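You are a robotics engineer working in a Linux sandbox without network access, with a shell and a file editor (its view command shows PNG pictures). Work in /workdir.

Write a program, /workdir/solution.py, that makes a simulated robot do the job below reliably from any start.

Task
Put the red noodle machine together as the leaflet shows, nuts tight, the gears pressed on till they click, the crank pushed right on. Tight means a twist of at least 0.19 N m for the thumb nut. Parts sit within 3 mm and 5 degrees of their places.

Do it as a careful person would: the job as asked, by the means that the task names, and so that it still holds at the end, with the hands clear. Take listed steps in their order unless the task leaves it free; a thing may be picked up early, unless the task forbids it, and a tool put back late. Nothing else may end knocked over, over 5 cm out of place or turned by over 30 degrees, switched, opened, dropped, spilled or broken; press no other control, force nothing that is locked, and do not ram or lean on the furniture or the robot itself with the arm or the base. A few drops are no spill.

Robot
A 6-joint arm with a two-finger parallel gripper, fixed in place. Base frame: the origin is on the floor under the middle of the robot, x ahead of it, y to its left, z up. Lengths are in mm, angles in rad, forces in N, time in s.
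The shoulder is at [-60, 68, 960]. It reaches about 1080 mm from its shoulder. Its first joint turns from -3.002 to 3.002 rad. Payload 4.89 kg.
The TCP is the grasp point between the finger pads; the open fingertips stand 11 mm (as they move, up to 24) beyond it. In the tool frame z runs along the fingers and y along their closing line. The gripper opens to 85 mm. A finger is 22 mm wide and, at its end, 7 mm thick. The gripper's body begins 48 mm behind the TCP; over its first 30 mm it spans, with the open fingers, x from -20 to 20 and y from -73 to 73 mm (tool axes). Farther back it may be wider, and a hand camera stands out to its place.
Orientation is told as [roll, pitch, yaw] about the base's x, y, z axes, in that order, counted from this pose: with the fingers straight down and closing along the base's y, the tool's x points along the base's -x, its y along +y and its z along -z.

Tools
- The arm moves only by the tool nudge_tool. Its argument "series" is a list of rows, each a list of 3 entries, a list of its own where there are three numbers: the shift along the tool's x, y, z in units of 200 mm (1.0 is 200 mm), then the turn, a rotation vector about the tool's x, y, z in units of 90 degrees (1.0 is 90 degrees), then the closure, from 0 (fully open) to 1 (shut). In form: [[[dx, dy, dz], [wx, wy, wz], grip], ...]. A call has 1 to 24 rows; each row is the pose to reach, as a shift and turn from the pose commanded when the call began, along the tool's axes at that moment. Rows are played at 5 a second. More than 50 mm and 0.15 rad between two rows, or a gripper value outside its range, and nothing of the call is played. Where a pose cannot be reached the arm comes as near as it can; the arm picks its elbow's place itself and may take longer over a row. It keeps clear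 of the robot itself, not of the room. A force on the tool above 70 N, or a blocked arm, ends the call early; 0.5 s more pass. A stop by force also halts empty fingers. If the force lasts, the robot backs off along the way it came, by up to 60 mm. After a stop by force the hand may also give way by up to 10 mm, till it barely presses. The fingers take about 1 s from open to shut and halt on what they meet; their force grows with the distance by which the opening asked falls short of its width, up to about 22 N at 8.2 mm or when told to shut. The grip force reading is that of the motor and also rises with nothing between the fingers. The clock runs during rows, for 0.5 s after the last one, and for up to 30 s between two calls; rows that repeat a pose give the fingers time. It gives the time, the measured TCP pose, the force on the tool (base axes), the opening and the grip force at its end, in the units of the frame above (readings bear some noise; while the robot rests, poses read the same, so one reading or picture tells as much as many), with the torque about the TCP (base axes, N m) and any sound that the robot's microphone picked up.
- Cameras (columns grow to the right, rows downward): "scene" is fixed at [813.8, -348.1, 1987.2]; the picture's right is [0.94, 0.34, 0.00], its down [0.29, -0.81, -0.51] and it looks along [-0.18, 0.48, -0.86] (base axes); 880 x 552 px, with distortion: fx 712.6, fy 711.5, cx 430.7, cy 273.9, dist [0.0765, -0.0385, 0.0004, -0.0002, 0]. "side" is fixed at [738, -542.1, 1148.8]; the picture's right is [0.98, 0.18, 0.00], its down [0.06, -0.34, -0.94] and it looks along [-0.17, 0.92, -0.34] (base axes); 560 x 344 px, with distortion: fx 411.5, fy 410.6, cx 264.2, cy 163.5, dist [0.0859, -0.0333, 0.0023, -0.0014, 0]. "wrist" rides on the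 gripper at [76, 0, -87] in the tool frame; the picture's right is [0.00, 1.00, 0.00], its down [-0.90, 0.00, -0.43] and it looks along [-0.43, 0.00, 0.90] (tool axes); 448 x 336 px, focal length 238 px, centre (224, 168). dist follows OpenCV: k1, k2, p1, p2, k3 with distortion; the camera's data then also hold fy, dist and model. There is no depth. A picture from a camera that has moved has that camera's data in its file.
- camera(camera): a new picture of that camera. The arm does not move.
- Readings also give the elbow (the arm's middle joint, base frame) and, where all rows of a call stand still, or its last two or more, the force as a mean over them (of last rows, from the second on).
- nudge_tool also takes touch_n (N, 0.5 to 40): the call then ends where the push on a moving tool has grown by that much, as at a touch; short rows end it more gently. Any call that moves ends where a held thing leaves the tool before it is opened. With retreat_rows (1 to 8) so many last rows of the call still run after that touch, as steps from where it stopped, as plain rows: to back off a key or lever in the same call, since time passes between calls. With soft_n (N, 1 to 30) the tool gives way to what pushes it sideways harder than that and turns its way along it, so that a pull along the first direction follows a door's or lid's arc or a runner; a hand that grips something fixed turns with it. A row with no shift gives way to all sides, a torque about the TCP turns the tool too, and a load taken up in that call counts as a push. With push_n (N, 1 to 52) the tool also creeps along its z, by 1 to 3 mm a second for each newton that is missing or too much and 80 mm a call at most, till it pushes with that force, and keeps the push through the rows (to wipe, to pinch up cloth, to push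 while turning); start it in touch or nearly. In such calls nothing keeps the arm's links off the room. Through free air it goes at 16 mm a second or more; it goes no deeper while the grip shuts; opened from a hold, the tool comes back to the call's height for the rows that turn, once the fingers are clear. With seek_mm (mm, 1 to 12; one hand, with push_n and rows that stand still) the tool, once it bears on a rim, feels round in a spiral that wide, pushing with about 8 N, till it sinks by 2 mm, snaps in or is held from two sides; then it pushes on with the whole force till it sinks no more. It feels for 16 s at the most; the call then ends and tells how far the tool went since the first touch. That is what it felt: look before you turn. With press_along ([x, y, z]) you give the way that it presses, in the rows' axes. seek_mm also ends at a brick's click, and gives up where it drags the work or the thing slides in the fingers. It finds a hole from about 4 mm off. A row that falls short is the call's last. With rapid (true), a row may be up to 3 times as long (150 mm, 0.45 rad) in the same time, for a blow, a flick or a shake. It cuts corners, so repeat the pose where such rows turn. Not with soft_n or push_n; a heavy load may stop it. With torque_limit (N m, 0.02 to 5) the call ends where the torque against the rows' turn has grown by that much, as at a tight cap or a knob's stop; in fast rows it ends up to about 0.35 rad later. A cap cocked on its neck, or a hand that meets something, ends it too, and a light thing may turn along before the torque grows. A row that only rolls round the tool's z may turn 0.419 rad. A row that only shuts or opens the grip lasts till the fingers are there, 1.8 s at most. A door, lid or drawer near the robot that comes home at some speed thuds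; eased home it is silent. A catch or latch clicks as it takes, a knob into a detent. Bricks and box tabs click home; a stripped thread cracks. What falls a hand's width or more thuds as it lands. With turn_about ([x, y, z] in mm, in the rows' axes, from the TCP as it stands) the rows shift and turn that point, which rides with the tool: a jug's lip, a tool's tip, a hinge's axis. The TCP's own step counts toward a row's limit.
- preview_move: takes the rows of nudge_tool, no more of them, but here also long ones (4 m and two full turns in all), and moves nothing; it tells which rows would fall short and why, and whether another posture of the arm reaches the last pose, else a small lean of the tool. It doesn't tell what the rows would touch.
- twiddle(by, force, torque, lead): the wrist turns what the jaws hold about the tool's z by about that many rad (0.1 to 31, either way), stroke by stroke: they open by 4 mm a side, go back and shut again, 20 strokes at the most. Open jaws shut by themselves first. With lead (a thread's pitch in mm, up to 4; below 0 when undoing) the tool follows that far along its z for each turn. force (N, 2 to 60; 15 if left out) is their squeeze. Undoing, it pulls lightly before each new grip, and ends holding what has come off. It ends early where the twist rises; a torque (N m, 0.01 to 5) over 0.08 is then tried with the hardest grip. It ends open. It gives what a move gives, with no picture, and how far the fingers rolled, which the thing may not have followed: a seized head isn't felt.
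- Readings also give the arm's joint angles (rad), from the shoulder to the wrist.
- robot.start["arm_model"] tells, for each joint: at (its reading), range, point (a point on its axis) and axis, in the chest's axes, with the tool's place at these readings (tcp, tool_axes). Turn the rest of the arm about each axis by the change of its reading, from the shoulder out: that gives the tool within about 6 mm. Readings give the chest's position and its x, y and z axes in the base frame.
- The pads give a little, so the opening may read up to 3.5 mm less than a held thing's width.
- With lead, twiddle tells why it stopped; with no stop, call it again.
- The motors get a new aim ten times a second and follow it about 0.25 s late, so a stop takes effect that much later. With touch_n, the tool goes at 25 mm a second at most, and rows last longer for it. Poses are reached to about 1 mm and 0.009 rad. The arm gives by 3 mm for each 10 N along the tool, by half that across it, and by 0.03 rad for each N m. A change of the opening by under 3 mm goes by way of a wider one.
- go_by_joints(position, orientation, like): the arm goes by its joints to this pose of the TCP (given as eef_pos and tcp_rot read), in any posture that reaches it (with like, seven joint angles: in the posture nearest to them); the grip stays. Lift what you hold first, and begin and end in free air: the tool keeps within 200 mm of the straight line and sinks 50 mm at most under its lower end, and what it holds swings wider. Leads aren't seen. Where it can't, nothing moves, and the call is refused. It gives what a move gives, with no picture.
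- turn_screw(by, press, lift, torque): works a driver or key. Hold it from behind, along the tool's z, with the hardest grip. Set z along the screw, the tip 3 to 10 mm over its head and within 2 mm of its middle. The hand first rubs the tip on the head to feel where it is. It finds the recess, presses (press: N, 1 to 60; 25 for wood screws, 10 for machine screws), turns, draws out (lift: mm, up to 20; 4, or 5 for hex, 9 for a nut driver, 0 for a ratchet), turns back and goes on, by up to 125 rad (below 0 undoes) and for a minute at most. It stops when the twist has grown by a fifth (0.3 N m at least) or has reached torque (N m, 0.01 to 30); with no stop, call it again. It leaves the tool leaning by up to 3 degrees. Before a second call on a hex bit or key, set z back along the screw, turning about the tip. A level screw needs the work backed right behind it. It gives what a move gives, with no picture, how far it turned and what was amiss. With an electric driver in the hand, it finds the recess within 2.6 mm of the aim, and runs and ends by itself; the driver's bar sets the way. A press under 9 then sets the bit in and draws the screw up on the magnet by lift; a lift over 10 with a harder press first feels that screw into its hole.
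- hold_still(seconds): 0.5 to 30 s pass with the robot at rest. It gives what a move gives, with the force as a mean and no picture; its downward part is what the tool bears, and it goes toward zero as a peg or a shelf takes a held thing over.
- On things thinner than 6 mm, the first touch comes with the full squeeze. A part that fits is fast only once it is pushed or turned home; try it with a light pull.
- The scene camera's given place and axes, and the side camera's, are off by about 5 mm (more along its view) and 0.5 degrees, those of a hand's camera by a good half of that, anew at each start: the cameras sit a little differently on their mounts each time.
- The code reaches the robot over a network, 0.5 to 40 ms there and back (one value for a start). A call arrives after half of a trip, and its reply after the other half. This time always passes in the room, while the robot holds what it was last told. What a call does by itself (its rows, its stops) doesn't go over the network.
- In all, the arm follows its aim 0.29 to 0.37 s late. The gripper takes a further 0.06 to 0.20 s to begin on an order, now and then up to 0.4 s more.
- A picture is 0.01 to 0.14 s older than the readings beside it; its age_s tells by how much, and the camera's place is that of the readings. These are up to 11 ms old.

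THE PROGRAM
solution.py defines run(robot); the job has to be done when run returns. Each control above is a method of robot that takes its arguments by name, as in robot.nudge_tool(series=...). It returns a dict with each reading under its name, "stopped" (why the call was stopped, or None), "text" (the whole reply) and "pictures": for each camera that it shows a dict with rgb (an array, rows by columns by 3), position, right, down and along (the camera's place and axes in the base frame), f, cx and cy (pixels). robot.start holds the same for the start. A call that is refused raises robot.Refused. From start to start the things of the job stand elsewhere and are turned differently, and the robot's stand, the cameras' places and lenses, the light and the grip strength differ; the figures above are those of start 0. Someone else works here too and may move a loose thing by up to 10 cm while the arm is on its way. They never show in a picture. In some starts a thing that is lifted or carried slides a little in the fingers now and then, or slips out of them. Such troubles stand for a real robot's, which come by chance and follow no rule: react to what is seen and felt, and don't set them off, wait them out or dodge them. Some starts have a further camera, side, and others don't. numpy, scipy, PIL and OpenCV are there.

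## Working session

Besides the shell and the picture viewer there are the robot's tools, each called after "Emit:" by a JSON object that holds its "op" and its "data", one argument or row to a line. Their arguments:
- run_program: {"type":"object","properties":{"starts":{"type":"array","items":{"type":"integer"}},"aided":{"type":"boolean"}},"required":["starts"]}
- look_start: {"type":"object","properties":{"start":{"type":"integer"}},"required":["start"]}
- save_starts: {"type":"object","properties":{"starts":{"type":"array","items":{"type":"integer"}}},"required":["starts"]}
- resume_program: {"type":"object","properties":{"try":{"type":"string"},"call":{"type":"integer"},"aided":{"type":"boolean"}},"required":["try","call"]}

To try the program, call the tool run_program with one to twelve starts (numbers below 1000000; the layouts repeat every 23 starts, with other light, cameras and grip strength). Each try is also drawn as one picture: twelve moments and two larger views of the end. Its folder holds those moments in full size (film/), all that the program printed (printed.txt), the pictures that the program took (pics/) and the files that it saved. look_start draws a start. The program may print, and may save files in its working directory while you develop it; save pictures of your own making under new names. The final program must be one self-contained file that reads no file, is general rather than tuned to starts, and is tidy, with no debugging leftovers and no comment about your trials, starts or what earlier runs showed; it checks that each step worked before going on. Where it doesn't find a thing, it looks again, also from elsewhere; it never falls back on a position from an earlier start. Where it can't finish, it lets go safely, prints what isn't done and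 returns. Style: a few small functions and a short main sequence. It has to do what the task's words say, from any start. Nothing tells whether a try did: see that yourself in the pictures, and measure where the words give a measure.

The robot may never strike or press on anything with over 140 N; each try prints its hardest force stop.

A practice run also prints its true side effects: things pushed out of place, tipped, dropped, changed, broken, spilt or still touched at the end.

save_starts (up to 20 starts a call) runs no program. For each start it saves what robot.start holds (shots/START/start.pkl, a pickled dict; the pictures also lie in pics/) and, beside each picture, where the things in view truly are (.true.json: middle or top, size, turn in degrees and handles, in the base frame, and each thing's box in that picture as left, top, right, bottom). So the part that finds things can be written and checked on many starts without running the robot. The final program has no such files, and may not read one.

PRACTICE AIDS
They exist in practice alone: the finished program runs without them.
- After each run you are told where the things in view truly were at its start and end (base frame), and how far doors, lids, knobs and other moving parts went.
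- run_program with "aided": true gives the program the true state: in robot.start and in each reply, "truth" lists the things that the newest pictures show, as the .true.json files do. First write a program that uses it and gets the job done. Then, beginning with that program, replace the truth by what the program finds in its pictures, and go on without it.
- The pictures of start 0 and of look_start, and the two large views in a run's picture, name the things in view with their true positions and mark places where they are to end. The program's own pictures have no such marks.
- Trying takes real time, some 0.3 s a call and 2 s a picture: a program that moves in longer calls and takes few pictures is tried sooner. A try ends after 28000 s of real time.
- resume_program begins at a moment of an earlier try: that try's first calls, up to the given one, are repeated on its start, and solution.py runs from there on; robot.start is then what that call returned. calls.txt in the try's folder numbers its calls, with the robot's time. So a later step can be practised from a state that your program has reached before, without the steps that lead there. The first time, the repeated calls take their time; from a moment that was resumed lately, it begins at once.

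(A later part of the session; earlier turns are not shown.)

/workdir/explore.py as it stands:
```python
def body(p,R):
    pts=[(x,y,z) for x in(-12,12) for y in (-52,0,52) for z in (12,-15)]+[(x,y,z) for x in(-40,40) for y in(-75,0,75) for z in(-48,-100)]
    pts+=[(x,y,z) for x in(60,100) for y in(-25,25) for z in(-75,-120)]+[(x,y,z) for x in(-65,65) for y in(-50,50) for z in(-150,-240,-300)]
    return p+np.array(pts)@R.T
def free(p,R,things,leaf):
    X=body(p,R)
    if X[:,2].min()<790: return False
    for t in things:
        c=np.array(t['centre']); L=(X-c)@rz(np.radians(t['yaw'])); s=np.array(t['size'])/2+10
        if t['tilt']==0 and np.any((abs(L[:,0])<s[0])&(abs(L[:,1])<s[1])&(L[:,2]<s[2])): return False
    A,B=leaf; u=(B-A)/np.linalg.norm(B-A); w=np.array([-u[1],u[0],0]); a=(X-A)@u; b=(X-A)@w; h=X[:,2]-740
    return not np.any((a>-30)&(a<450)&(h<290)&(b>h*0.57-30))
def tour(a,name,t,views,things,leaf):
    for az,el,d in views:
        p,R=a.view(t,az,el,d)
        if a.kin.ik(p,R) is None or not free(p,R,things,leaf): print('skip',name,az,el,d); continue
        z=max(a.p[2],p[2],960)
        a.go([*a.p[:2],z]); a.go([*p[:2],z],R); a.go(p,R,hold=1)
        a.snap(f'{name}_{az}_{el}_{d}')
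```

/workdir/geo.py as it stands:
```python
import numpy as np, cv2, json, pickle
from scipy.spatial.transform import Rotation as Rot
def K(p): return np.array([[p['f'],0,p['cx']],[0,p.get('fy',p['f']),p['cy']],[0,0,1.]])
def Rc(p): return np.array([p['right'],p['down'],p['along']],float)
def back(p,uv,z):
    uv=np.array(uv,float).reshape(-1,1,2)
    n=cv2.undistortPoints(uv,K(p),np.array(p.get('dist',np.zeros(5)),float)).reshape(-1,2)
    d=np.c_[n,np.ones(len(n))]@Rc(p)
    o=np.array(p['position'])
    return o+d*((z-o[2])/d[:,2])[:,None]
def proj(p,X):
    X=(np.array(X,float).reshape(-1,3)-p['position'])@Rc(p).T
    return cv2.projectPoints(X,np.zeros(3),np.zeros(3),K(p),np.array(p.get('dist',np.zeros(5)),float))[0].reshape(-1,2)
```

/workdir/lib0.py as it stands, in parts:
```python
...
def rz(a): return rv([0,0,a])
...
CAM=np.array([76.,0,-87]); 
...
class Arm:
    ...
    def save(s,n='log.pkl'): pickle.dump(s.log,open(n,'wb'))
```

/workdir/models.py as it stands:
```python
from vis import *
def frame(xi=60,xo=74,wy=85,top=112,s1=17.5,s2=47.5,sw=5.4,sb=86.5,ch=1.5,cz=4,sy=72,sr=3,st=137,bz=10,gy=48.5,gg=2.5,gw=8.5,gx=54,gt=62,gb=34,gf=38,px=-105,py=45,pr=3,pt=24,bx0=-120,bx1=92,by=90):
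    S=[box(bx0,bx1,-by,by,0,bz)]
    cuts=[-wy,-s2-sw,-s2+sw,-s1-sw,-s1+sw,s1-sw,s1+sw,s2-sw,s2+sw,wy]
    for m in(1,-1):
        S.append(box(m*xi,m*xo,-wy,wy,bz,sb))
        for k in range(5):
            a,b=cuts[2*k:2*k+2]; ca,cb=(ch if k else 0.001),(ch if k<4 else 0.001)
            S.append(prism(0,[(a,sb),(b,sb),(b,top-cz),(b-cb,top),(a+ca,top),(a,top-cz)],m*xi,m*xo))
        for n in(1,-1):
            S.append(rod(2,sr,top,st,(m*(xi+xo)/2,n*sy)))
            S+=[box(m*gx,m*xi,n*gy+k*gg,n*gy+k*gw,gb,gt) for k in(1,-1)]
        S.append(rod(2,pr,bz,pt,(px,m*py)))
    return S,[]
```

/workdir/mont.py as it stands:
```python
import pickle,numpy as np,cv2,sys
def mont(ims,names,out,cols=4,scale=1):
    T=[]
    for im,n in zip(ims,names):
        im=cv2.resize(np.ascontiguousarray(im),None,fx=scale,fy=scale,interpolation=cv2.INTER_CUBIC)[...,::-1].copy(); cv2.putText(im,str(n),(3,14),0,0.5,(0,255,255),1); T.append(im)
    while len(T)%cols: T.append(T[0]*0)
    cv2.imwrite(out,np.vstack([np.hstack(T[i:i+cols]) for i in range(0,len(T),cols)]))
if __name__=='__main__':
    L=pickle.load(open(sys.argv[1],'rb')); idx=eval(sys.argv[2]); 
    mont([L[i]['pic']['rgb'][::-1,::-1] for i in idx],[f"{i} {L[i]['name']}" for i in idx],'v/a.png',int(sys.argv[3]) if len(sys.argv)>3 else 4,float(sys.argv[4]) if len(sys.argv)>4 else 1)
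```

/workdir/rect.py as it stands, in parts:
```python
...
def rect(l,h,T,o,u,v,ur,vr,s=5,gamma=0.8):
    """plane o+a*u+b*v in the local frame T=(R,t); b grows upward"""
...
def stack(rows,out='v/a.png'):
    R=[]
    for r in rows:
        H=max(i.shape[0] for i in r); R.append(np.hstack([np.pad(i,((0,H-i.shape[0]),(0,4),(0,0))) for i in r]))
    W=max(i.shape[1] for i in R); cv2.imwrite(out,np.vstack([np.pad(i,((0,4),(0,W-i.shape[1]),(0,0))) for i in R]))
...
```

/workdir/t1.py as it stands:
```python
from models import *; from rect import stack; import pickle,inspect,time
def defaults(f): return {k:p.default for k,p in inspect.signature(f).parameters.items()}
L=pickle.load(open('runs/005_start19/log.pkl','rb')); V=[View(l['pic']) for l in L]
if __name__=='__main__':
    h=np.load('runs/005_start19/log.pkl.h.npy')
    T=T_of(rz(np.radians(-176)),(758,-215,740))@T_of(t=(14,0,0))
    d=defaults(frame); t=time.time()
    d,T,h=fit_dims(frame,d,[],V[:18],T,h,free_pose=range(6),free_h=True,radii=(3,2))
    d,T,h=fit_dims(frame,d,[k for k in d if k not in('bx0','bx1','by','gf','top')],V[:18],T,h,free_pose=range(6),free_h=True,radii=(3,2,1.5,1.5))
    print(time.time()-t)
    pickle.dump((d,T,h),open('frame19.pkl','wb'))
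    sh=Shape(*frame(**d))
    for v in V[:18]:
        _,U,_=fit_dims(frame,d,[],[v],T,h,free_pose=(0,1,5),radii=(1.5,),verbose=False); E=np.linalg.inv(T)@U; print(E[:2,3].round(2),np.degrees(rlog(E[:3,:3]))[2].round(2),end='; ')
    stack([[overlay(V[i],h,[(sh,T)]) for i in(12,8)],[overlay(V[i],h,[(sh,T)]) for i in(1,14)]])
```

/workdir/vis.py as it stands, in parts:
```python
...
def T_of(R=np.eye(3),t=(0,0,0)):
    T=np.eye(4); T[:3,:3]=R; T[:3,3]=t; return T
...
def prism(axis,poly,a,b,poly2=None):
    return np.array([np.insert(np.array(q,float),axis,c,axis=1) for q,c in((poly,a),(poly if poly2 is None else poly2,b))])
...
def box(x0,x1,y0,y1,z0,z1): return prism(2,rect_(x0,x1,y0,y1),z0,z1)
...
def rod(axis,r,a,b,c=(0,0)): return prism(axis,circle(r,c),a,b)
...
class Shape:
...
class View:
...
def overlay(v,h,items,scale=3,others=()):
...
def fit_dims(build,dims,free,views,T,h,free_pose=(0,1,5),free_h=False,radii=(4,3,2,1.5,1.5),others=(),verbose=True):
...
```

View /workdir/v/a.png

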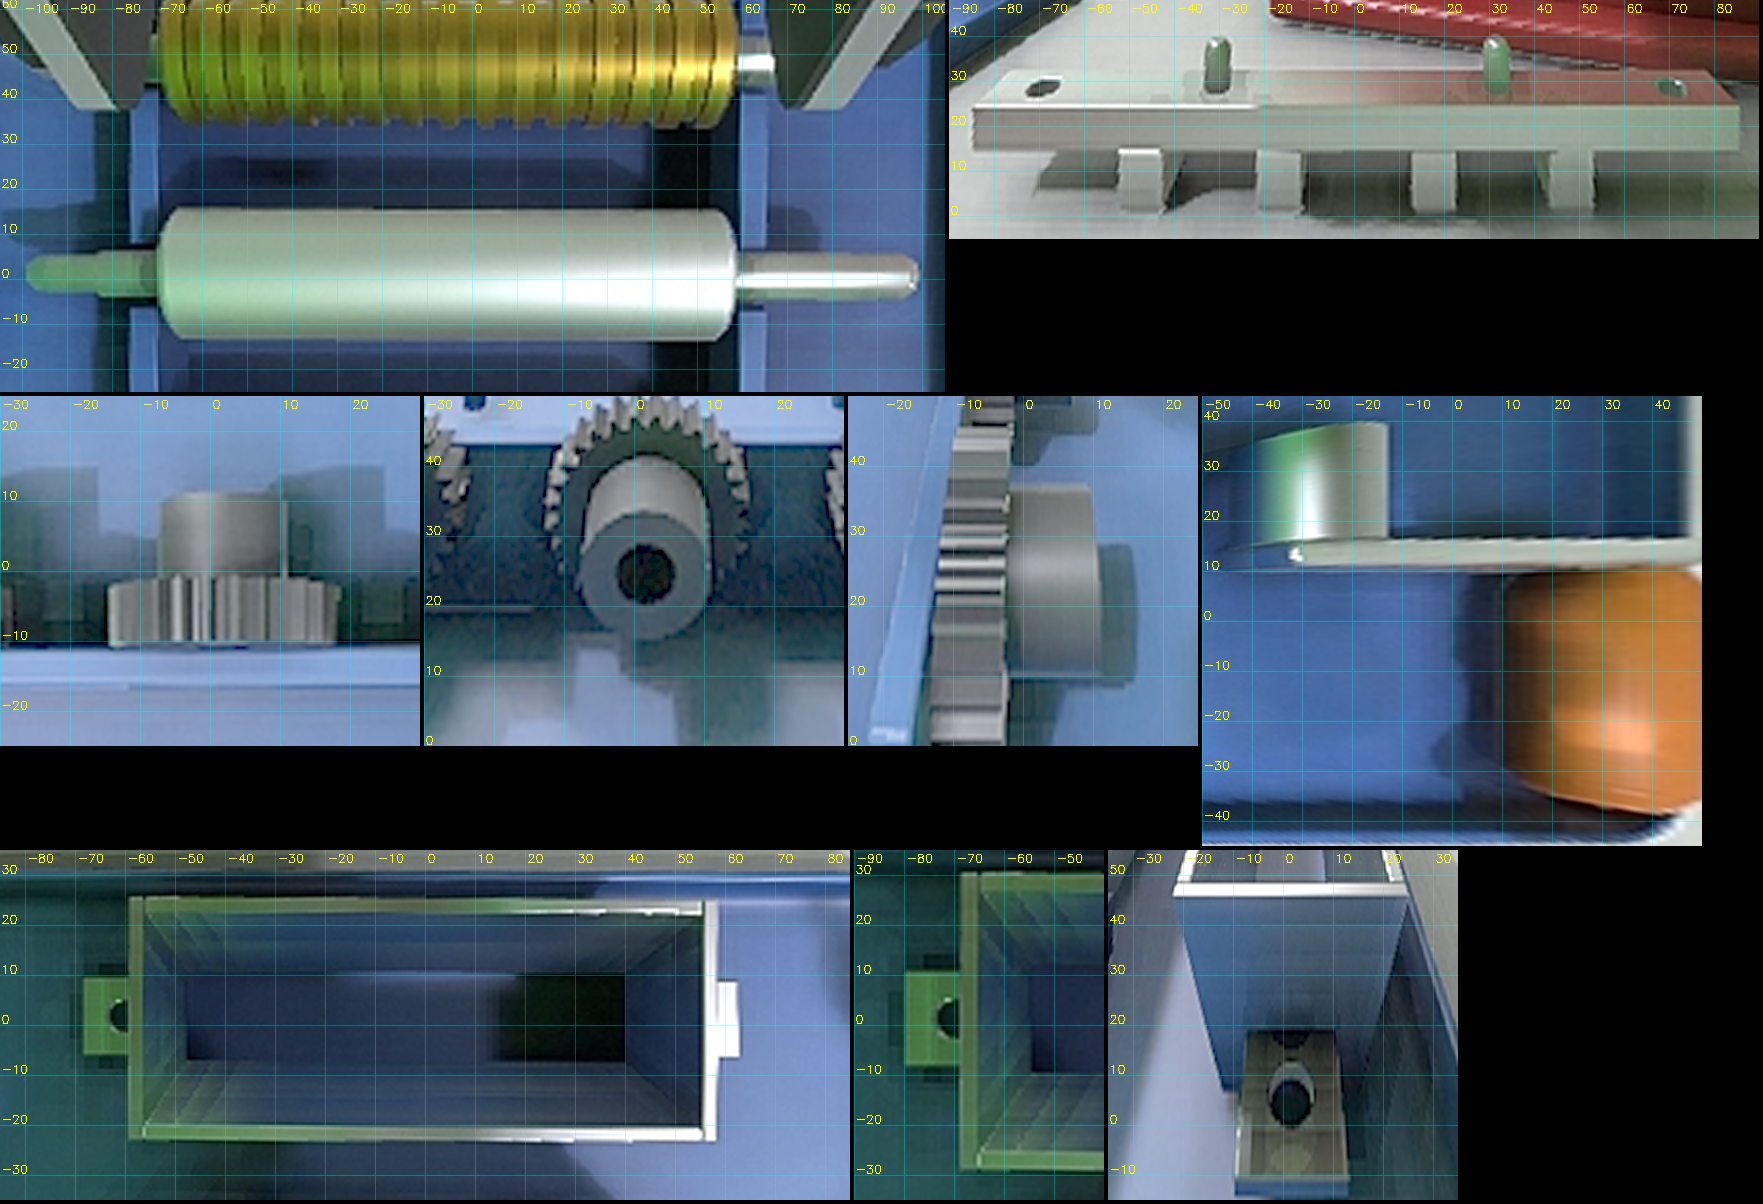

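```bash
cd /workdir; cat >> models.py <<'E'
def roller(b=59,r=14,sr=5,g0=-81,g1=-93,gr=4,e=99):
    return [rod(0,r,-b,b),rod(0,sr,b,e),rod(0,sr,g0,-b),rod(0,gr,g1,g0)],[]
def wiper(l=59,t=2,z0=0,z1=32): return [box(-l,l,-t,t,z0,z1)],[]
def bar(w=7,l=84,z0=14,z1=24,lw=5,lx=6,s1=17,s2=47,py=32,pr=2.7,pt=34,hy=72,hr=3.5,lz=0):
    S=[box(-w,w,-l,l,z0,z1)]+[box(-lx,lx,m*s-lw,m*s+lw,lz,z0) for m in(1,-1) for s in(s1,s2)]+[rod(2,pr,z1,pt,(0,m*py)) for m in(1,-1)]
    return S,[rod(2,hr,z0,z1,(0,m*hy)) for m in(1,-1)]
def hopper(l=58,li=55.5,wt=24,wb=13,H=40,t=2.5,ll=76.5,lw=9,l0=8,l1=12,hx=67,hr=3.5):
    S=[]
    for m in(1,-1):
        S+=[prism(0,[(-wb,0),(wb,0),(wt,H),(-wt,H)],m*li,m*l),prism(0,[(m*wb,0),(m*wt,H),(m*(wt-t),H),(m*(wb-t),0)],-li,li),box(m*l,m*ll,-lw,lw,l0,l1)]
    return S,[rod(2,hr,l0,l1,(m*hx,0)) for m in(1,-1)]
def gear(R=14.5,w=8,r=9,L=20,b=4.2): return [rod(0,R,0,w),rod(0,r,w,L)],[rod(0,b,0,L)]
def crank(r=10,hl=22,t=5,aw=8,A=58,hr=10,L=70):
    return [rod(0,r,0,hl),box(hl,hl+t,0,A,-aw,aw),rod(0,hr,hl+t,L,(A,0))],[]
def nut(r=13,H=10,b=3): return [rod(2,r,0,H)],[rod(2,b,0,H)]
E
cat > t2.py <<'E'
from t1 import *
d,T,h=pickle.load(open('frame19.pkl','rb')); fix=dict(xi=60,xo=74,wy=84,s1=17,s2=47,sy=72,top=112,gf=0); d.update(fix)
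for _ in range(3): d,T,h=fit_dims(frame,d,[k for k in d if k not in fix],V[:18],T,h,free_pose=range(6),free_h=True,radii=(3,2,1.5,1.5,1.2),verbose=_==2)
pickle.dump((d,T,h),open('frame19.pkl','wb'))
P=lambda x,y,z,a:T_of(rz(np.radians(a)),(x,y,z+T[2,3]-740))
out=[]
def do(f,U,vs,fixed,show,fp=range(6)):
    d=defaults(f); d,U,_=fit_dims(f,d,[],[V[i] for i in vs],U,h,free_pose=(0,1,2,5),radii=(5,4,3),verbose=False)
    d,U,_=fit_dims(f,d,[k for k in d if k not in fixed],[V[i] for i in vs],U,h,free_pose=fp,radii=(4,3,2,1.5,1.5))
    out.append([overlay(V[i],h,[(Shape(*f(**d)),U)],3) for i in show])
do(roller,P(712,53,766,-95)@T_of(t=(-3,0,0)),range(18,25),[],[18,24],(0,1,2,4,5))
do(wiper,P(801,50,746,-95),range(25,35),['z0'],[28])
do(bar,P(593,-265,740,-11),[38,39,0,1,6,13,14,15,16,17],['z1'],[38,14])
do(hopper,P(890,42,744,-95),range(32,38),['H'],[32,36,34])
do(gear,P(737,-539,765,90),range(40,47),[],[40,44,45],(0,1,2))
stack([out[0]+out[1],out[2],out[3]+out[4]])
E
python3 t2.py
```

```text
{'sw': 5.54, 'sb': 87.14, 'ch': 1.83, 'cz': 3.06, 'sr': 2.88, 'st': 134.25, 'bz': 10.91, 'gy': 47.04, 'gg': 2.51, 'gw': 7.31, 'gx': 54.22, 'gt': 65.79, 'gb': 40.17, 'px': -109.78, 'py': 44.96, 'pr': 2.26, 'pt': 26.97, 'bx0': -121.08, 'bx1': 89.08, 'by': 89.08} pose [ 744.19 -216.39  741.22] [ 8.0000e-02  1.0000e-02 -1.7564e+02] med 0.219 36335
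h [0.76 0.45 3.57] [ 0.083 -0.204 -0.127]
{'b': 58.31, 'r': 14.27, 'sr': 4.96, 'g0': -78.03, 'g1': -90.09, 'gr': 3.95, 'e': 100.24} pose [713.72  58.17 763.47] [ 1.000e-02  1.000e-02 -9.514e+01] med 0.191 1858
{'l': 59.14, 't': 2.09, 'z1': 28.8} pose [802.85  49.86 747.32] [  0.47  -0.27 -95.16] med 0.22 1987
{'w': 6.93, 'l': 83.87, 'z0': 14.38, 'lw': 4.82, 'lx': 6.87, 's1': 17.03, 's2': 47.14, 'py': 31.98, 'pr': 2.64, 'pt': 34.72, 'hy': 72.05, 'hr': 3.39, 'lz': 1.84} pose [ 594.48 -264.84  739.53] [  0.05   0.03 -11.01] med 0.186 3895
{'l': 57.96, 'li': 55.19, 'wt': 23.82, 'wb': 13.92, 't': 2.74, 'll': 76.46, 'lw': 8.97, 'l0': 12.83, 'l1': 12.98, 'hx': 67.21, 'hr': 3.9} pose [891.31  41.85 743.25] [ 1.400e-01 -7.000e-02 -9.519e+01] med 0.181 3381
{'R': 14.25, 'w': 8.74, 'r': 9.06, 'L': 20.67, 'b': 4.21} pose [ 738.64 -540.    764.65] [ 0.    0.   90.05] med 0.236 877
```

View /workdir/v/a.png

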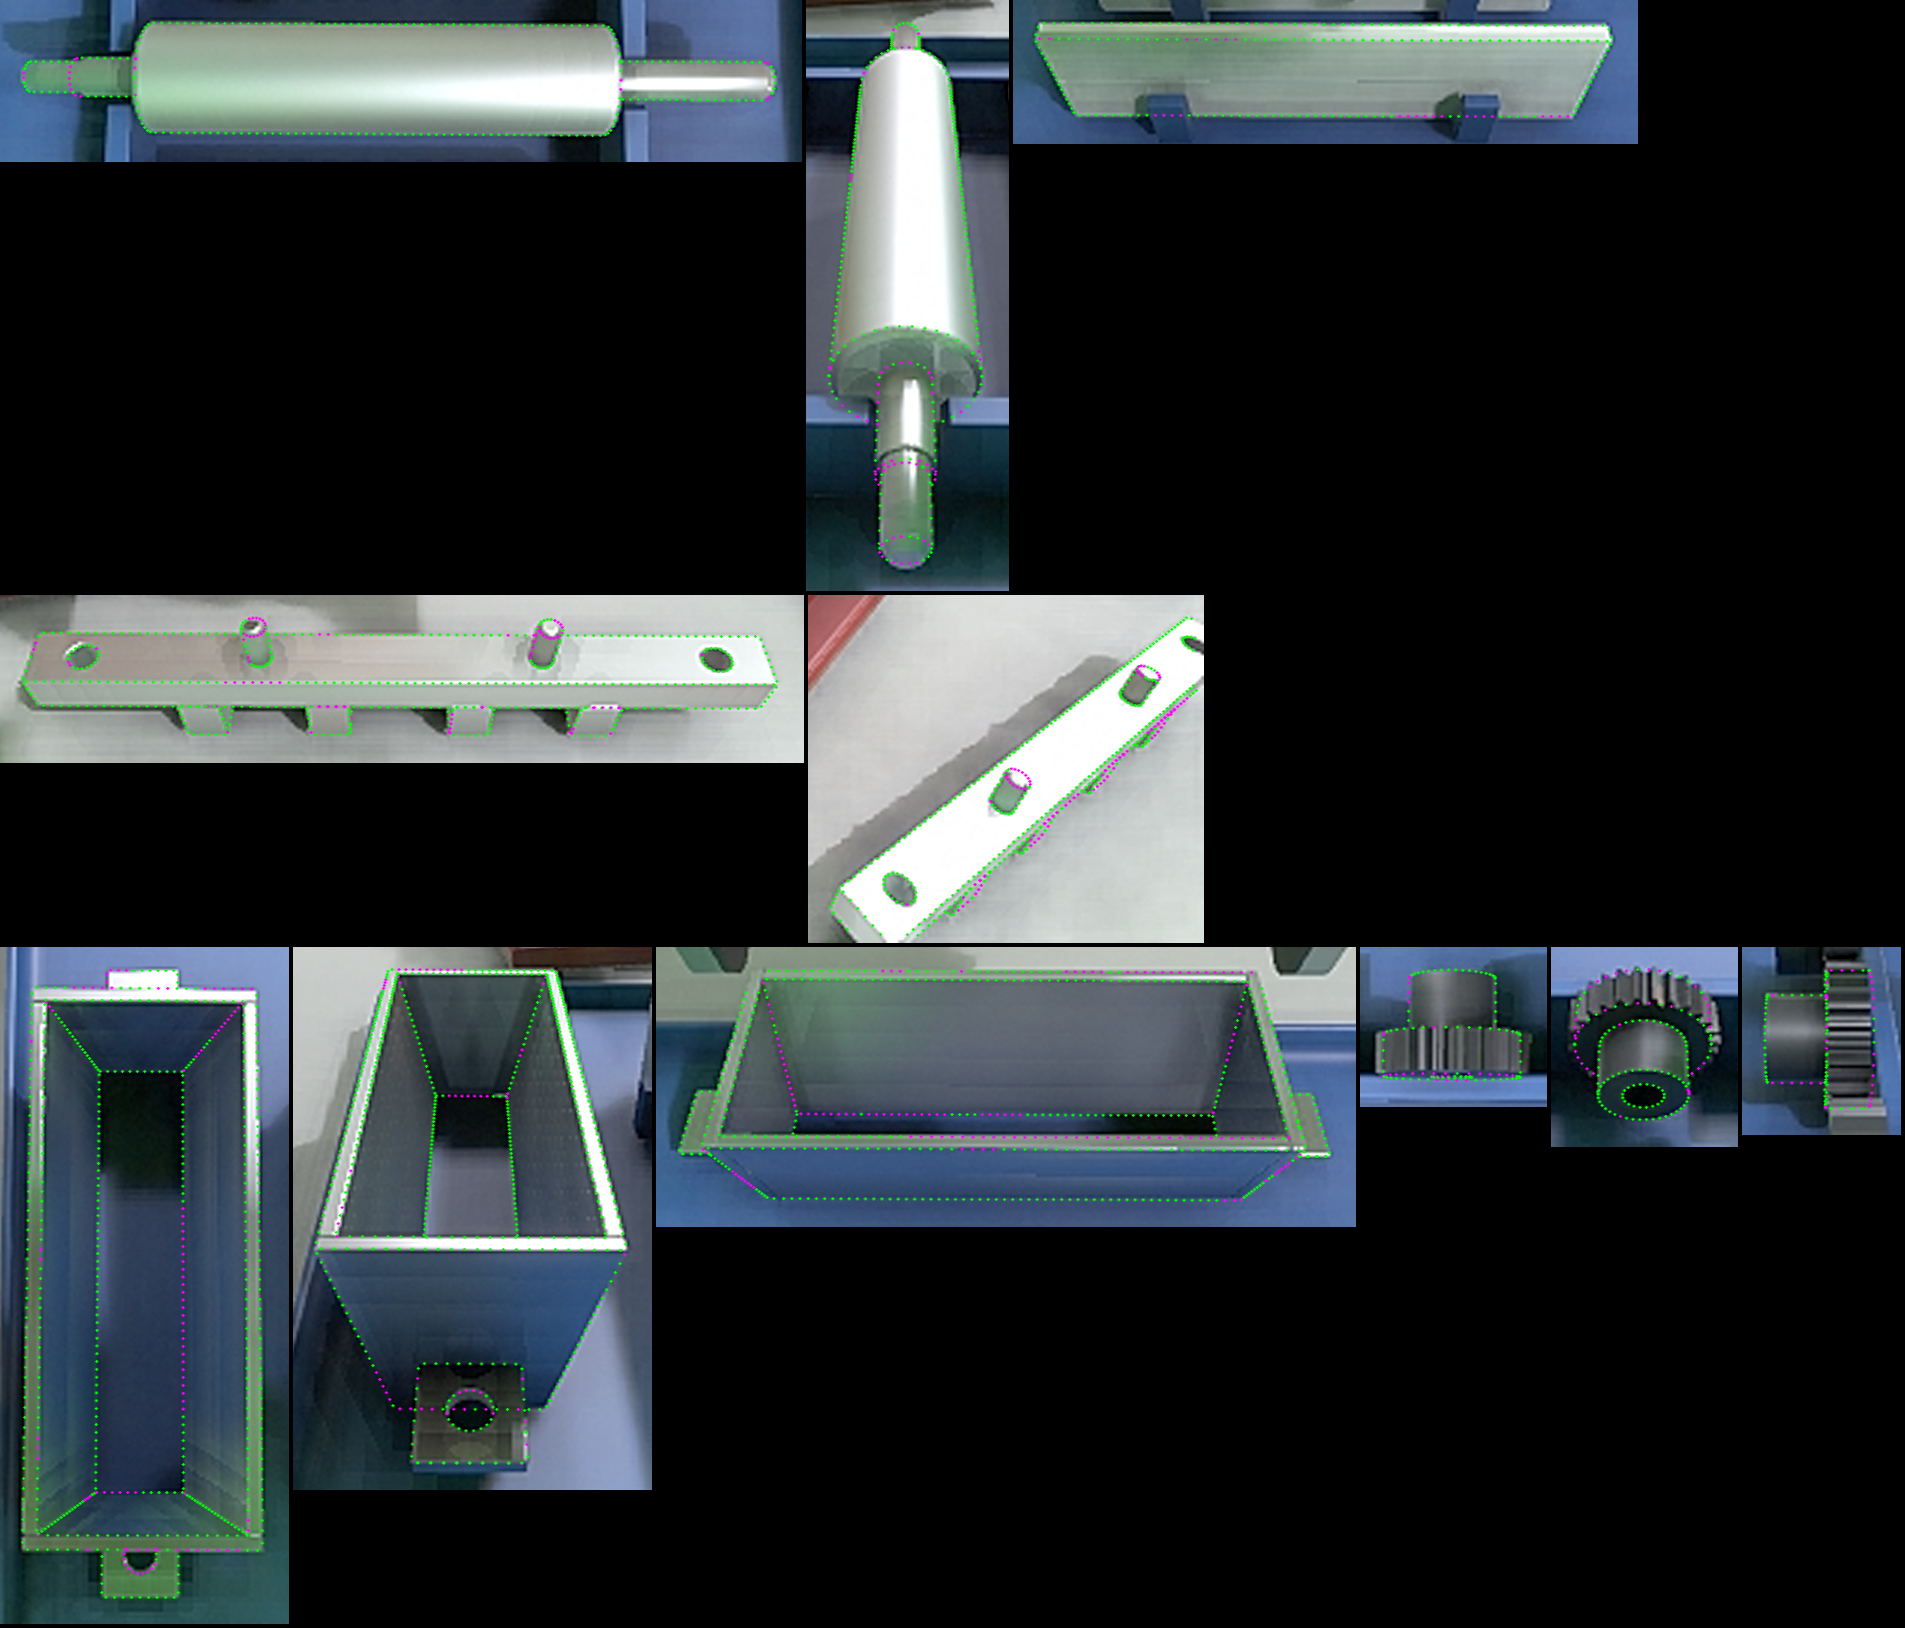

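```bash
cd /workdir
python3 -c "
from geo import *
p=json.load(open('shots/14/pics/000_scene.json'))
print(back(p,[(294,245),(425,138)],740))
print(back(p,[(528,269),(558,212),(572,196),(610,167)],755))
"
sed -i 's/min()<790/min()<768/' explore.py
cat lib0.py explore.py > solution.py; cat >> solution.py <<'E'
LEAF=(np.array([930,90,740.]),np.array([930,-330,740.]))
def run(robot):
    a=Arm(robot); T=robot.start['truth']
    by=lambda n:[t for t in T if t['name']==n]
    f=by('machine frame')[0]; y=int(f['yaw']); c=np.array(f['centre'])
    tour(a,'frame',c,[(y+k,el,d) for k,el,d in ((0,64,260),(90,64,240),(180,64,330),(270,64,260),(270,35,260),(0,88,300),(180,40,300))],T,LEAF)
    def around(n,t,d,els=((85,(0,90,180,270)),(62,(0,90,180,270)),(40,(0,45,90,180,270,315)))):
        tour(a,n,np.array(t['centre']),[(int(t['yaw'])+k,el,d) for el,ks in els for k in ks],T,LEAF)
    around('crank',by('crank')[0],160)
    around('guard',by('gear guard')[0],210)
    around('nut',dict(centre=NUT,yaw=0),150,((85,(180,90)),(62,(0,-90)),(35,(0,-90))))
    a.save()
E
```

```text
[[ 925.71740909   22.24361666  740.        ]
 [ 937.03799068 -388.69272892  740.        ]]
[[ 530.74338367 -232.35562307  755.        ]
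 [ 569.4546258  -391.27830431  755.        ]
 [ 572.54902254 -447.70763564  755.        ]
 [ 557.82179302 -573.66640508  755.        ]]
```

```bash
cd /workdir; sed -i 's/^LEAF=.*/LEAF=(np.array([926,22,740.]),np.array([937,-389,740.])); NUT=[569,-391,750.]/; s/print(.skip.,name,az,el,d); continue/continue/' solution.py; sed -i 's/print(.skip.,name,az,el,d); continue/continue/' explore.py
```

```text
(no output)
```

Emit:
{"op": "run_program", "data": {
  "starts": [14],
  "aided": true
}}

```text
start 14: the program ran to its end; ended at 223 s after 131 calls; force stops 0; side effects: none; picture: runs/006_start14/film.png
truly, at the start (base frame, mm): machine frame middle [689.0, -104.0, 808.0], turned 107.0 degrees; roller wiper middle [739.0, 206.0, 762.0], turned -88.0 degrees; roller wiper middle [773.0, 208.0, 762.0], turned -88.0 degrees; drive roller middle [649.0, 198.0, 764.0], turned 2.0 degrees; smooth roller middle [555.0, 206.0, 764.0], turned 2.0 degrees; ribbed roller middle [696.0, 211.0, 764.0], turned 2.0 degrees; ribbed roller middle [602.0, 207.0, 764.0], turned 2.0 degrees; bearing bar middle [652.0, -497.0, 762.0], turned 93.0 degrees; bearing bar middle [730.0, -368.0, 762.0], turned -90.0 degrees; hopper middle [828.0, 210.0, 764.0], turned -88.0 degrees; gear guard middle [675.0, -625.0, 791.0], turned 65.0 degrees; crank middle [831.0, -500.0, 754.0], turned 0.0 degrees; gear middle [642.0, -429.0, 765.0], turned -168.0 degrees; gear middle [687.0, -429.0, 765.0], turned -170.0 degrees; gear middle [732.0, -429.0, 765.0], turned -172.0 degrees; gear middle [777.0, -429.0, 765.0], turned -173.0 degrees
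truly, at the end (base frame, mm): machine frame middle [689.0, -104.0, 808.0], turned 107.0 degrees; roller wiper middle [739.0, 206.0, 762.0], turned -88.0 degrees; roller wiper middle [773.0, 208.0, 762.0], turned -88.0 degrees; drive roller middle [649.0, 198.0, 764.0], turned 2.0 degrees; smooth roller middle [555.0, 206.0, 764.0], turned 2.0 degrees; ribbed roller middle [696.0, 211.0, 764.0], turned 2.0 degrees; ribbed roller middle [602.0, 207.0, 764.0], turned 2.0 degrees; bearing bar middle [652.0, -497.0, 762.0], turned 93.0 degrees; bearing bar middle [730.0, -368.0, 762.0], turned -90.0 degrees; hopper middle [828.0, 210.0, 764.0], turned -88.0 degrees; gear guard middle [675.0, -625.0, 791.0], turned 65.0 degrees; crank middle [831.0, -500.0, 754.0], turned 0.0 degrees; gear middle [642.0, -429.0, 765.0], turned -168.0 degrees; gear middle [687.0, -429.0, 765.0], turned -170.0 degrees; gear middle [732.0, -429.0, 765.0], turned -172.0 degrees; gear middle [777.0, -429.0, 765.0], turned -173.0 degrees
```

```bash
cd /workdir; python3 -c "
import pickle,numpy as np
from lib0 import *
L=pickle.load(open('runs/006_start14/log.pkl','rb'))
print(' '.join(f'{i}:'+l['name'] for i,l in enumerate(L)))
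A=np.vstack([np.hstack([l['R'],np.eye(3)]) for l in L]); b=np.hstack([l['pic']['position']-l['p'] for l in L])
x=np.linalg.lstsq(A,b,rcond=None)[0]; print(x.round(2),(A@x-b).std())
from mont import mont
idx=[i for i,l in enumerate(L) if not l['name'].startswith('frame')]
mont([L[i]['pic']['rgb'][::-1,::-1][60:290,94:354] for i in idx],[f'{i} '+L[i]['name'] for i in idx],'v/a.png',6,1)
"
```

```text
0:frame_107_64_260 1:frame_197_64_240 2:frame_287_64_330 3:frame_377_64_260 4:frame_377_35_260 5:frame_107_88_300 6:frame_287_40_300 7:crank_90_85_160 8:crank_180_85_160 9:crank_0_62_160 10:crank_270_62_160 11:crank_0_40_160 12:crank_45_40_160 13:crank_270_40_160 14:crank_315_40_160 15:guard_65_85_210 16:guard_155_85_210 17:guard_65_62_210 18:guard_155_62_210 19:guard_245_62_210 20:guard_335_62_210 21:guard_245_40_210 22:guard_335_40_210 23:guard_380_40_210 24:nut_180_85_150 25:nut_90_85_150 26:nut_0_62_150 27:nut_-90_62_150 28:nut_0_35_150 29:nut_-90_35_150
[ 7.630e+01  5.000e-02 -8.681e+01 -7.900e-01  8.000e-01 -7.000e-01] 0.19227779222931513
```

View /workdir/v/a.png

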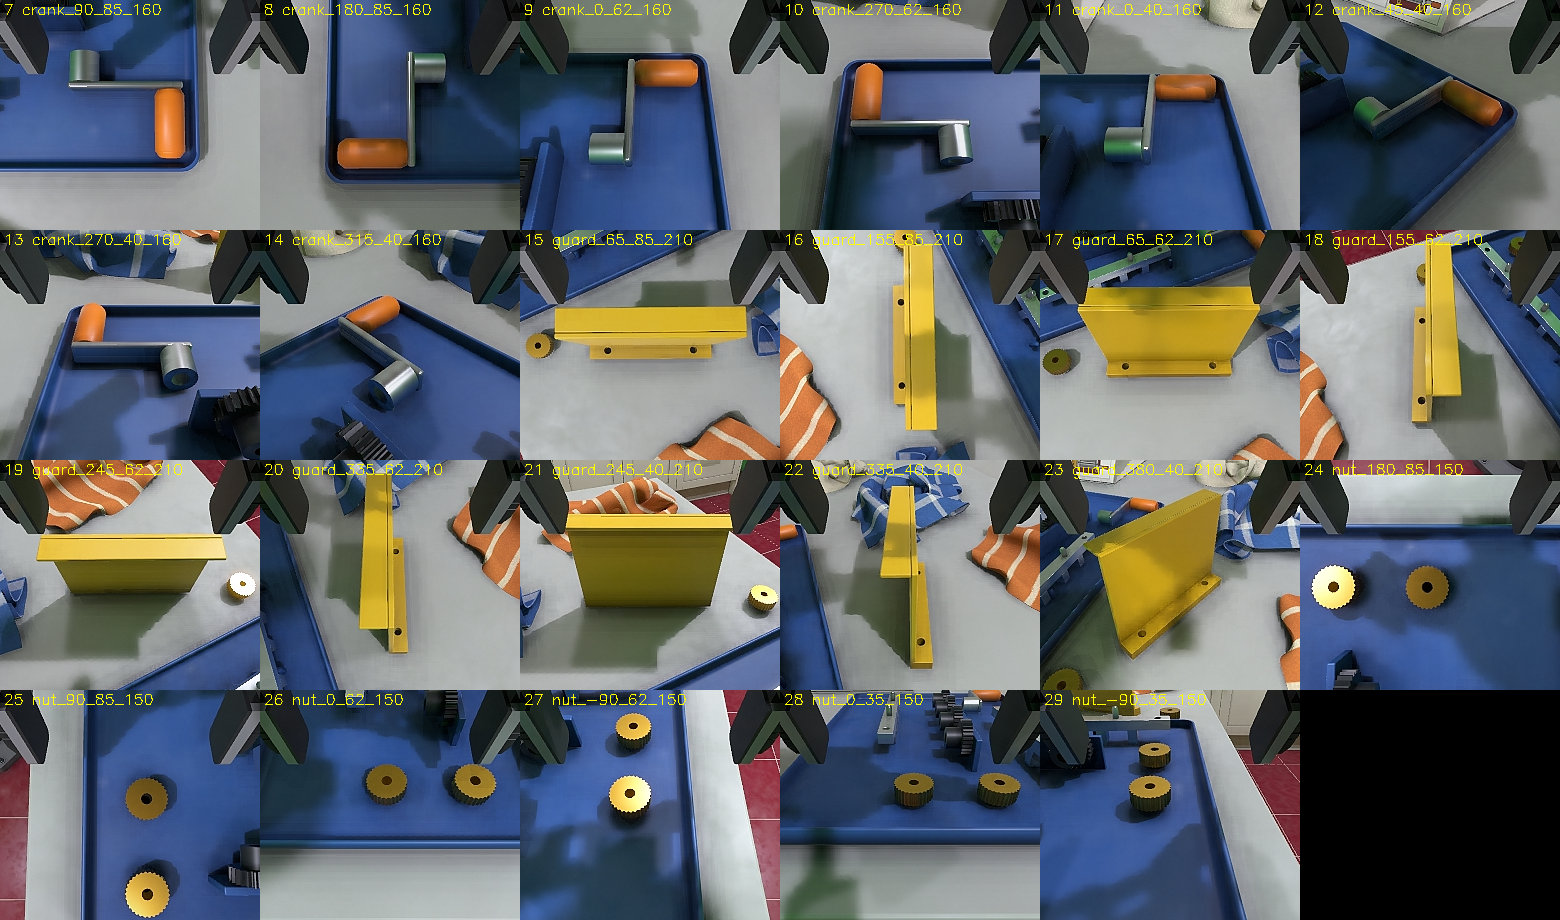

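```bash
cd /workdir; cat >> models.py <<'E'
def guard(l=64,f0=-17.5,fz=8,p0=-2.5,p1=0.5,H=103,lz=100,e=17.5,hx=-10,hy=45,hr=3.3):
    return [box(f0,p0,-l,l,0,fz),box(p0,p1,-l,l,0,H),box(p1,e,-l,l,lz,H)],[rod(2,hr,0,fz,(hx,m*hy)) for m in(1,-1)]
def crank(r=10,hl=20,t=5,aw=9,a0=-10,a1=68,A=58,hr=10,h0=25,L=70,b=5.2):
    return [rod(0,r,0,hl),box(hl,hl+t,a0,a1,-aw,aw),rod(0,hr,hl+t+1,L,(A,0))],[rod(0,b,0,hl)]
E
cat > t3.py <<'E'
from models import *; from rect import stack; import pickle,inspect,time
def defaults(f): return {k:p.default for k,p in inspect.signature(f).parameters.items()}
def load(n,mode=0):
    L=pickle.load(open(n,'rb')); V=[View(l['pic']) for l in L]
    for v,l in zip(V,L):
        if mode==1: v.T[:3,:3]=l['R']@CAMR
        v.T[:3,3]=l['p']+v.T[:3,:3]@CAMR.T@CAM
    return L,V
fd=dict(defaults(frame),xi=60,xo=74,wy=84,s1=17,s2=47,sy=72,top=114,sw=5.55,sb=89.1,ch=1.8,cz=3,sr=2.9,st=136.2,bz=12.5,gy=47,gg=2.5,gw=7.3,gx=54.2,gt=67.8,gb=42,px=-110,py=45,pr=2.4,pt=29,bx0=-121.1,bx1=89.1,by=89.1)
P=lambda x,y,z,a:T_of(rz(np.radians(a)),(x,y,z))
if __name__=='__main__':
  for mode in(1,0):
    L,V=load('runs/005_start19/log.pkl',mode)
    _,T,h=fit_dims(frame,fd,[],V[:18],P(758,-215,740,-176)@T_of(t=(16,0,0)),np.zeros(6),free_pose=range(6),free_h=True,radii=(6,4,3,2,1.5,1.5))
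    L,V=load('runs/006_start14/log.pkl',mode)
    _,T,h=fit_dims(frame,fd,[],V[:7],P(689,-104,740,107)@T_of(t=(16,0,0)),np.zeros(6),free_pose=range(6),free_h=True,radii=(6,4,3,2,1.5,1.5))
  out=[]
  def do(f,U,vs,fixed,show,fp=(0,1,5)):
    d=defaults(f); d,U,_=fit_dims(f,d,[],[V[i] for i in vs],U,h,free_pose=(0,1,5),radii=(6,5,4,3),verbose=False)
    d,U,_=fit_dims(f,d,[k for k in d if k not in fixed],[V[i] for i in vs],U,h,free_pose=fp,radii=(4,3,2,1.5,1.5))
    out.append([overlay(V[i],h,[(Shape(*f(**d)),U)],3) for i in show])
  do(crank,P(802,-465,754,-90),range(7,15),['h0'],[7,13,14],range(6))
  do(guard,P(675,-625,740,65),range(15,24),['e'],[17,22,23])
  do(nut,P(569,-391,744,0),range(24,30),[],[24,28],(0,1))
  stack([out[0]+out[2],out[1]])
E
python3 t3.py
```

```text
{} pose [ 742.4  -216.71  740.14] [ 3.0000e-02 -3.0000e-02 -1.7573e+02] med 0.231 36353
h [0.85 0.68 3.5 ] [ 0.22  -0.222 -0.12 ]
{} pose [683.88 -89.07 740.43] [4.0000e-02 2.0000e-02 1.0661e+02] med 0.195 14660
h [-0.58  0.09 -3.2 ] [ 0.105 -0.155  0.082]
{} pose [ 742.55 -216.65  740.09] [ 9.0000e-02 -1.0000e-02 -1.7567e+02] med 0.219 36357
h [0.97 0.58 3.66] [ 0.148 -0.206 -0.101]
{} pose [684.07 -89.14 740.43] [-2.0000e-02  1.0000e-02  1.0658e+02] med 0.2 14658
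h [-0.54  0.13 -3.12] [ 0.063 -0.157  0.032]
{'r': 10.05, 'hl': 20.16, 't': 4.34, 'aw': 7.05, 'a0': -9.31, 'a1': 65.54, 'A': 58.03, 'hr': 9.91, 'L': 69.56, 'b': 5.25} pose [ 802.4  -464.32  754.1 ] [ -0.14  -0.35 -90.19] med 0.295 2233
{'l': 63.67, 'f0': -17.07, 'fz': 10.14, 'p0': -2.95, 'p1': 0.83, 'H': 103.19, 'lz': 103.27, 'hx': -8.33, 'hy': 45.03, 'hr': 3.49} pose [ 674.76 -624.76  740.  ] [ 0.    0.   65.29] med 0.255 4314
{'r': 12.22, 'H': 10.53, 'b': 2.19} pose [ 569.32 -390.56  744.  ] [  0.     0.   -17.43] med 0.293 433
```

View /workdir/v/a.png

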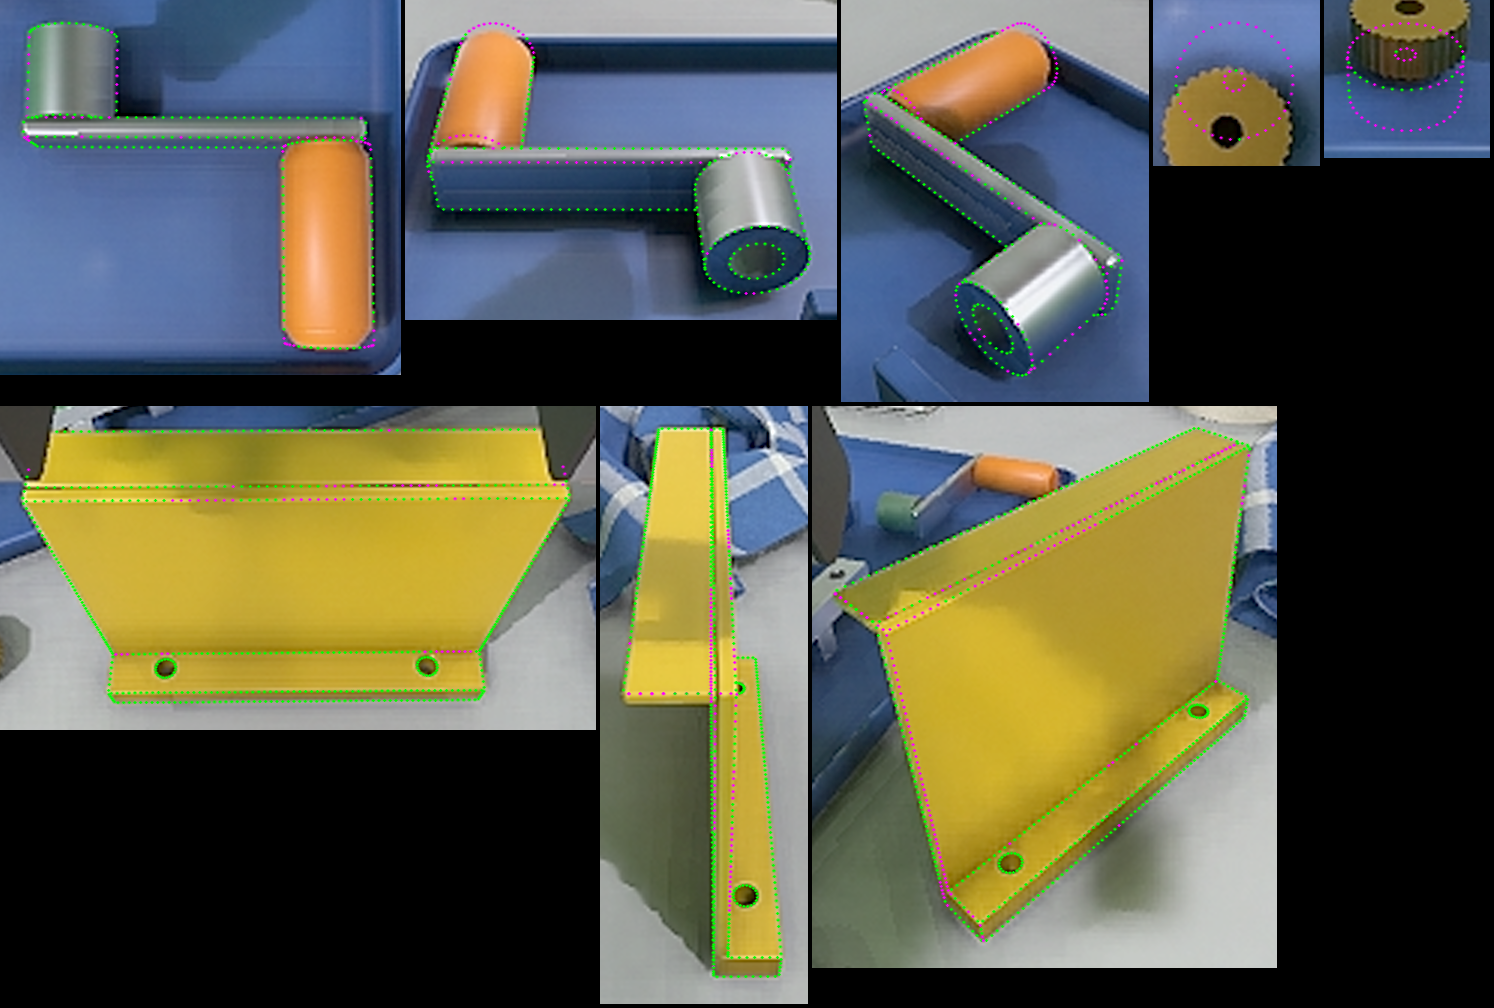

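```bash
cd /workdir
cat > t4.py <<'E'
from geo import *
from mont import mont
def area(pic):
    s=5.; xs,ys=np.meshgrid(np.arange(0,1300,s),np.arange(-1200,1200,s))
    X=np.c_[xs.ravel(),ys.ravel(),np.full(xs.size,748.)]
    Y=(X-pic['position'])@Rc(pic).T; ok=(np.abs(Y[:,:2])<0.9*Y[:,2:]).all(1)
    uv=proj(pic,X); uv[~ok]=-9
    top=cv2.remap(pic['rgb'],uv.reshape(*xs.shape,2).astype('f4'),None,cv2.INTER_LINEAR)
    r,g,b=top.astype(float).transpose(2,0,1)+4
    blue=((b>1.7*r)&(b>1.2*g)).astype('u1')
    blue=cv2.morphologyEx(blue,cv2.MORPH_OPEN,np.ones((2,2)))
    out=[]
    for c in cv2.findContours(cv2.morphologyEx(blue,cv2.MORPH_CLOSE,np.ones((5,5))),cv2.RETR_EXTERNAL,cv2.CHAIN_APPROX_SIMPLE)[0]:
        (x,y),wh,a=cv2.minAreaRect(c); w,h=sorted(np.array(wh)*s)
        if w>100:
            out.append((round(x*s),round(y*s-1200),round(w),round(h),round(a),round(cv2.contourArea(cv2.convexHull(c))/wh[0]/wh[1],2),round(cv2.contourArea(c)/wh[0]/wh[1],2)))
    return out,top,blue
for s in range(23):
    st=pickle.load(open(f'shots/{s}/start.pkl','rb'))
    o,top,blue=area(st['pictures']['scene']); print(s,o)
E
python3 t4.py
```

```text
0 [(351, 636, 255, 336, 45, 0.99, 0.98), (1135, 105, 192, 219, 27, 0.75, 0.67), (801, 206, 247, 336, 45, 0.99, 0.97)]
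1 [(392, 600, 255, 338, 42, 0.99, 0.4), (1186, 63, 208, 219, 37, 0.72, 0.59), (836, 168, 249, 340, 44, 0.97, 0.94)]
2 [(690, 52, 265, 340, 90, 0.99, 0.84), (702, -560, 250, 335, 90, 0.99, 0.82), (875, -860, 180, 200, 90, 0.76, 0.68)]
3 [(432, 472, 253, 337, 43, 0.93, 0.91), (1185, -25, 190, 220, 90, 0.75, 0.64), (871, 61, 247, 336, 45, 0.98, 0.94)]
4 [(823, 137, 254, 336, 3, 0.98, 0.83), (820, -482, 245, 330, 90, 0.98, 0.93), (994, -735, 101, 210, 72, 0.78, 0.68)]
5 [(659, 75, 259, 340, 2, 0.98, 0.92), (665, -515, 250, 340, 90, 0.99, 0.97), (834, -792, 133, 212, 76, 0.82, 0.74)]
6 [(464, 605, 258, 334, 43, 0.95, 0.75), (1218, 109, 135, 205, 30, 0.73, 0.63), (910, 178, 251, 336, 45, 0.97, 0.87)]
7 [(888, -116, 109, 246, 43, 0.87, 0.46), (398, -470, 244, 336, 45, 0.93, 0.86), (296, -836, 139, 164, 61, 0.8, 0.5)]
8 [(815, 157, 248, 338, 86, 0.93, 0.42), (828, -465, 247, 337, 88, 0.96, 0.83), (1010, -819, 169, 176, 12, 0.78, 0.58)]
9 [(969, -24, 257, 340, 48, 0.99, 0.63), (541, -471, 247, 336, 45, 0.99, 0.96), (436, -813, 206, 212, 38, 0.75, 0.64)]
10 [(739, 83, 257, 346, 2, 0.98, 0.8), (738, -520, 250, 345, 90, 0.97, 0.94), (932, -837, 186, 238, 22, 0.75, 0.67)]
11 [(567, -364, 256, 339, 41, 0.99, 0.91), (144, -796, 258, 346, 45, 0.91, 0.71), (72, -1100, 145, 200, 90, 0.77, 0.68)]
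12 [(777, -84, 123, 338, 51, 0.81, 0.61), (389, -479, 247, 343, 45, 0.99, 0.95), (327, -788, 182, 188, 70, 0.78, 0.64)]
13 [(754, 177, 252, 335, 2, 0.99, 0.87), (765, -418, 245, 330, 90, 0.98, 0.93), (933, -731, 204, 213, 83, 0.75, 0.63)]
14 [(690, 211, 250, 340, 2, 0.98, 0.88), (708, -415, 250, 335, 0, 0.98, 0.97), (874, -721, 180, 250, 65, 0.76, 0.68)]
15 [(608, -379, 252, 337, 48, 0.92, 0.54), (170, -828, 251, 343, 45, 0.95, 0.9), (100, -1115, 150, 170, 90, 0.75, 0.63)]
16 [(491, 509, 251, 332, 45, 0.99, 0.91), (1200, 12, 185, 190, 90, 0.71, 0.65), (904, 99, 247, 336, 45, 0.97, 0.94)]
17 [(775, 73, 259, 342, 87, 0.91, 0.62), (770, -560, 250, 340, 90, 0.99, 0.96), (939, -883, 211, 214, 85, 0.74, 0.65)]
18 [(655, 88, 245, 340, 90, 1.0, 0.93), (672, -518, 245, 335, 90, 0.99, 0.96), (838, -826, 183, 242, 66, 0.76, 0.59)]
19 [(763, 60, 262, 333, 84, 0.92, 0.82), (765, -515, 250, 340, 90, 0.98, 0.94), (947, -801, 186, 221, 23, 0.76, 0.67)]
20 [(720, 220, 256, 338, 3, 0.97, 0.85), (718, -400, 250, 335, 90, 0.99, 0.94), (880, -718, 207, 209, 83, 0.75, 0.66)]
21 [(849, -201, 145, 339, 45, 0.81, 0.35), (456, -596, 247, 315, 45, 0.81, 0.46)]
22 [(358, 562, 247, 339, 45, 0.98, 0.52), (1149, 74, 172, 306, 63, 0.72, 0.51), (786, 166, 255, 343, 45, 0.96, 0.93)]
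```

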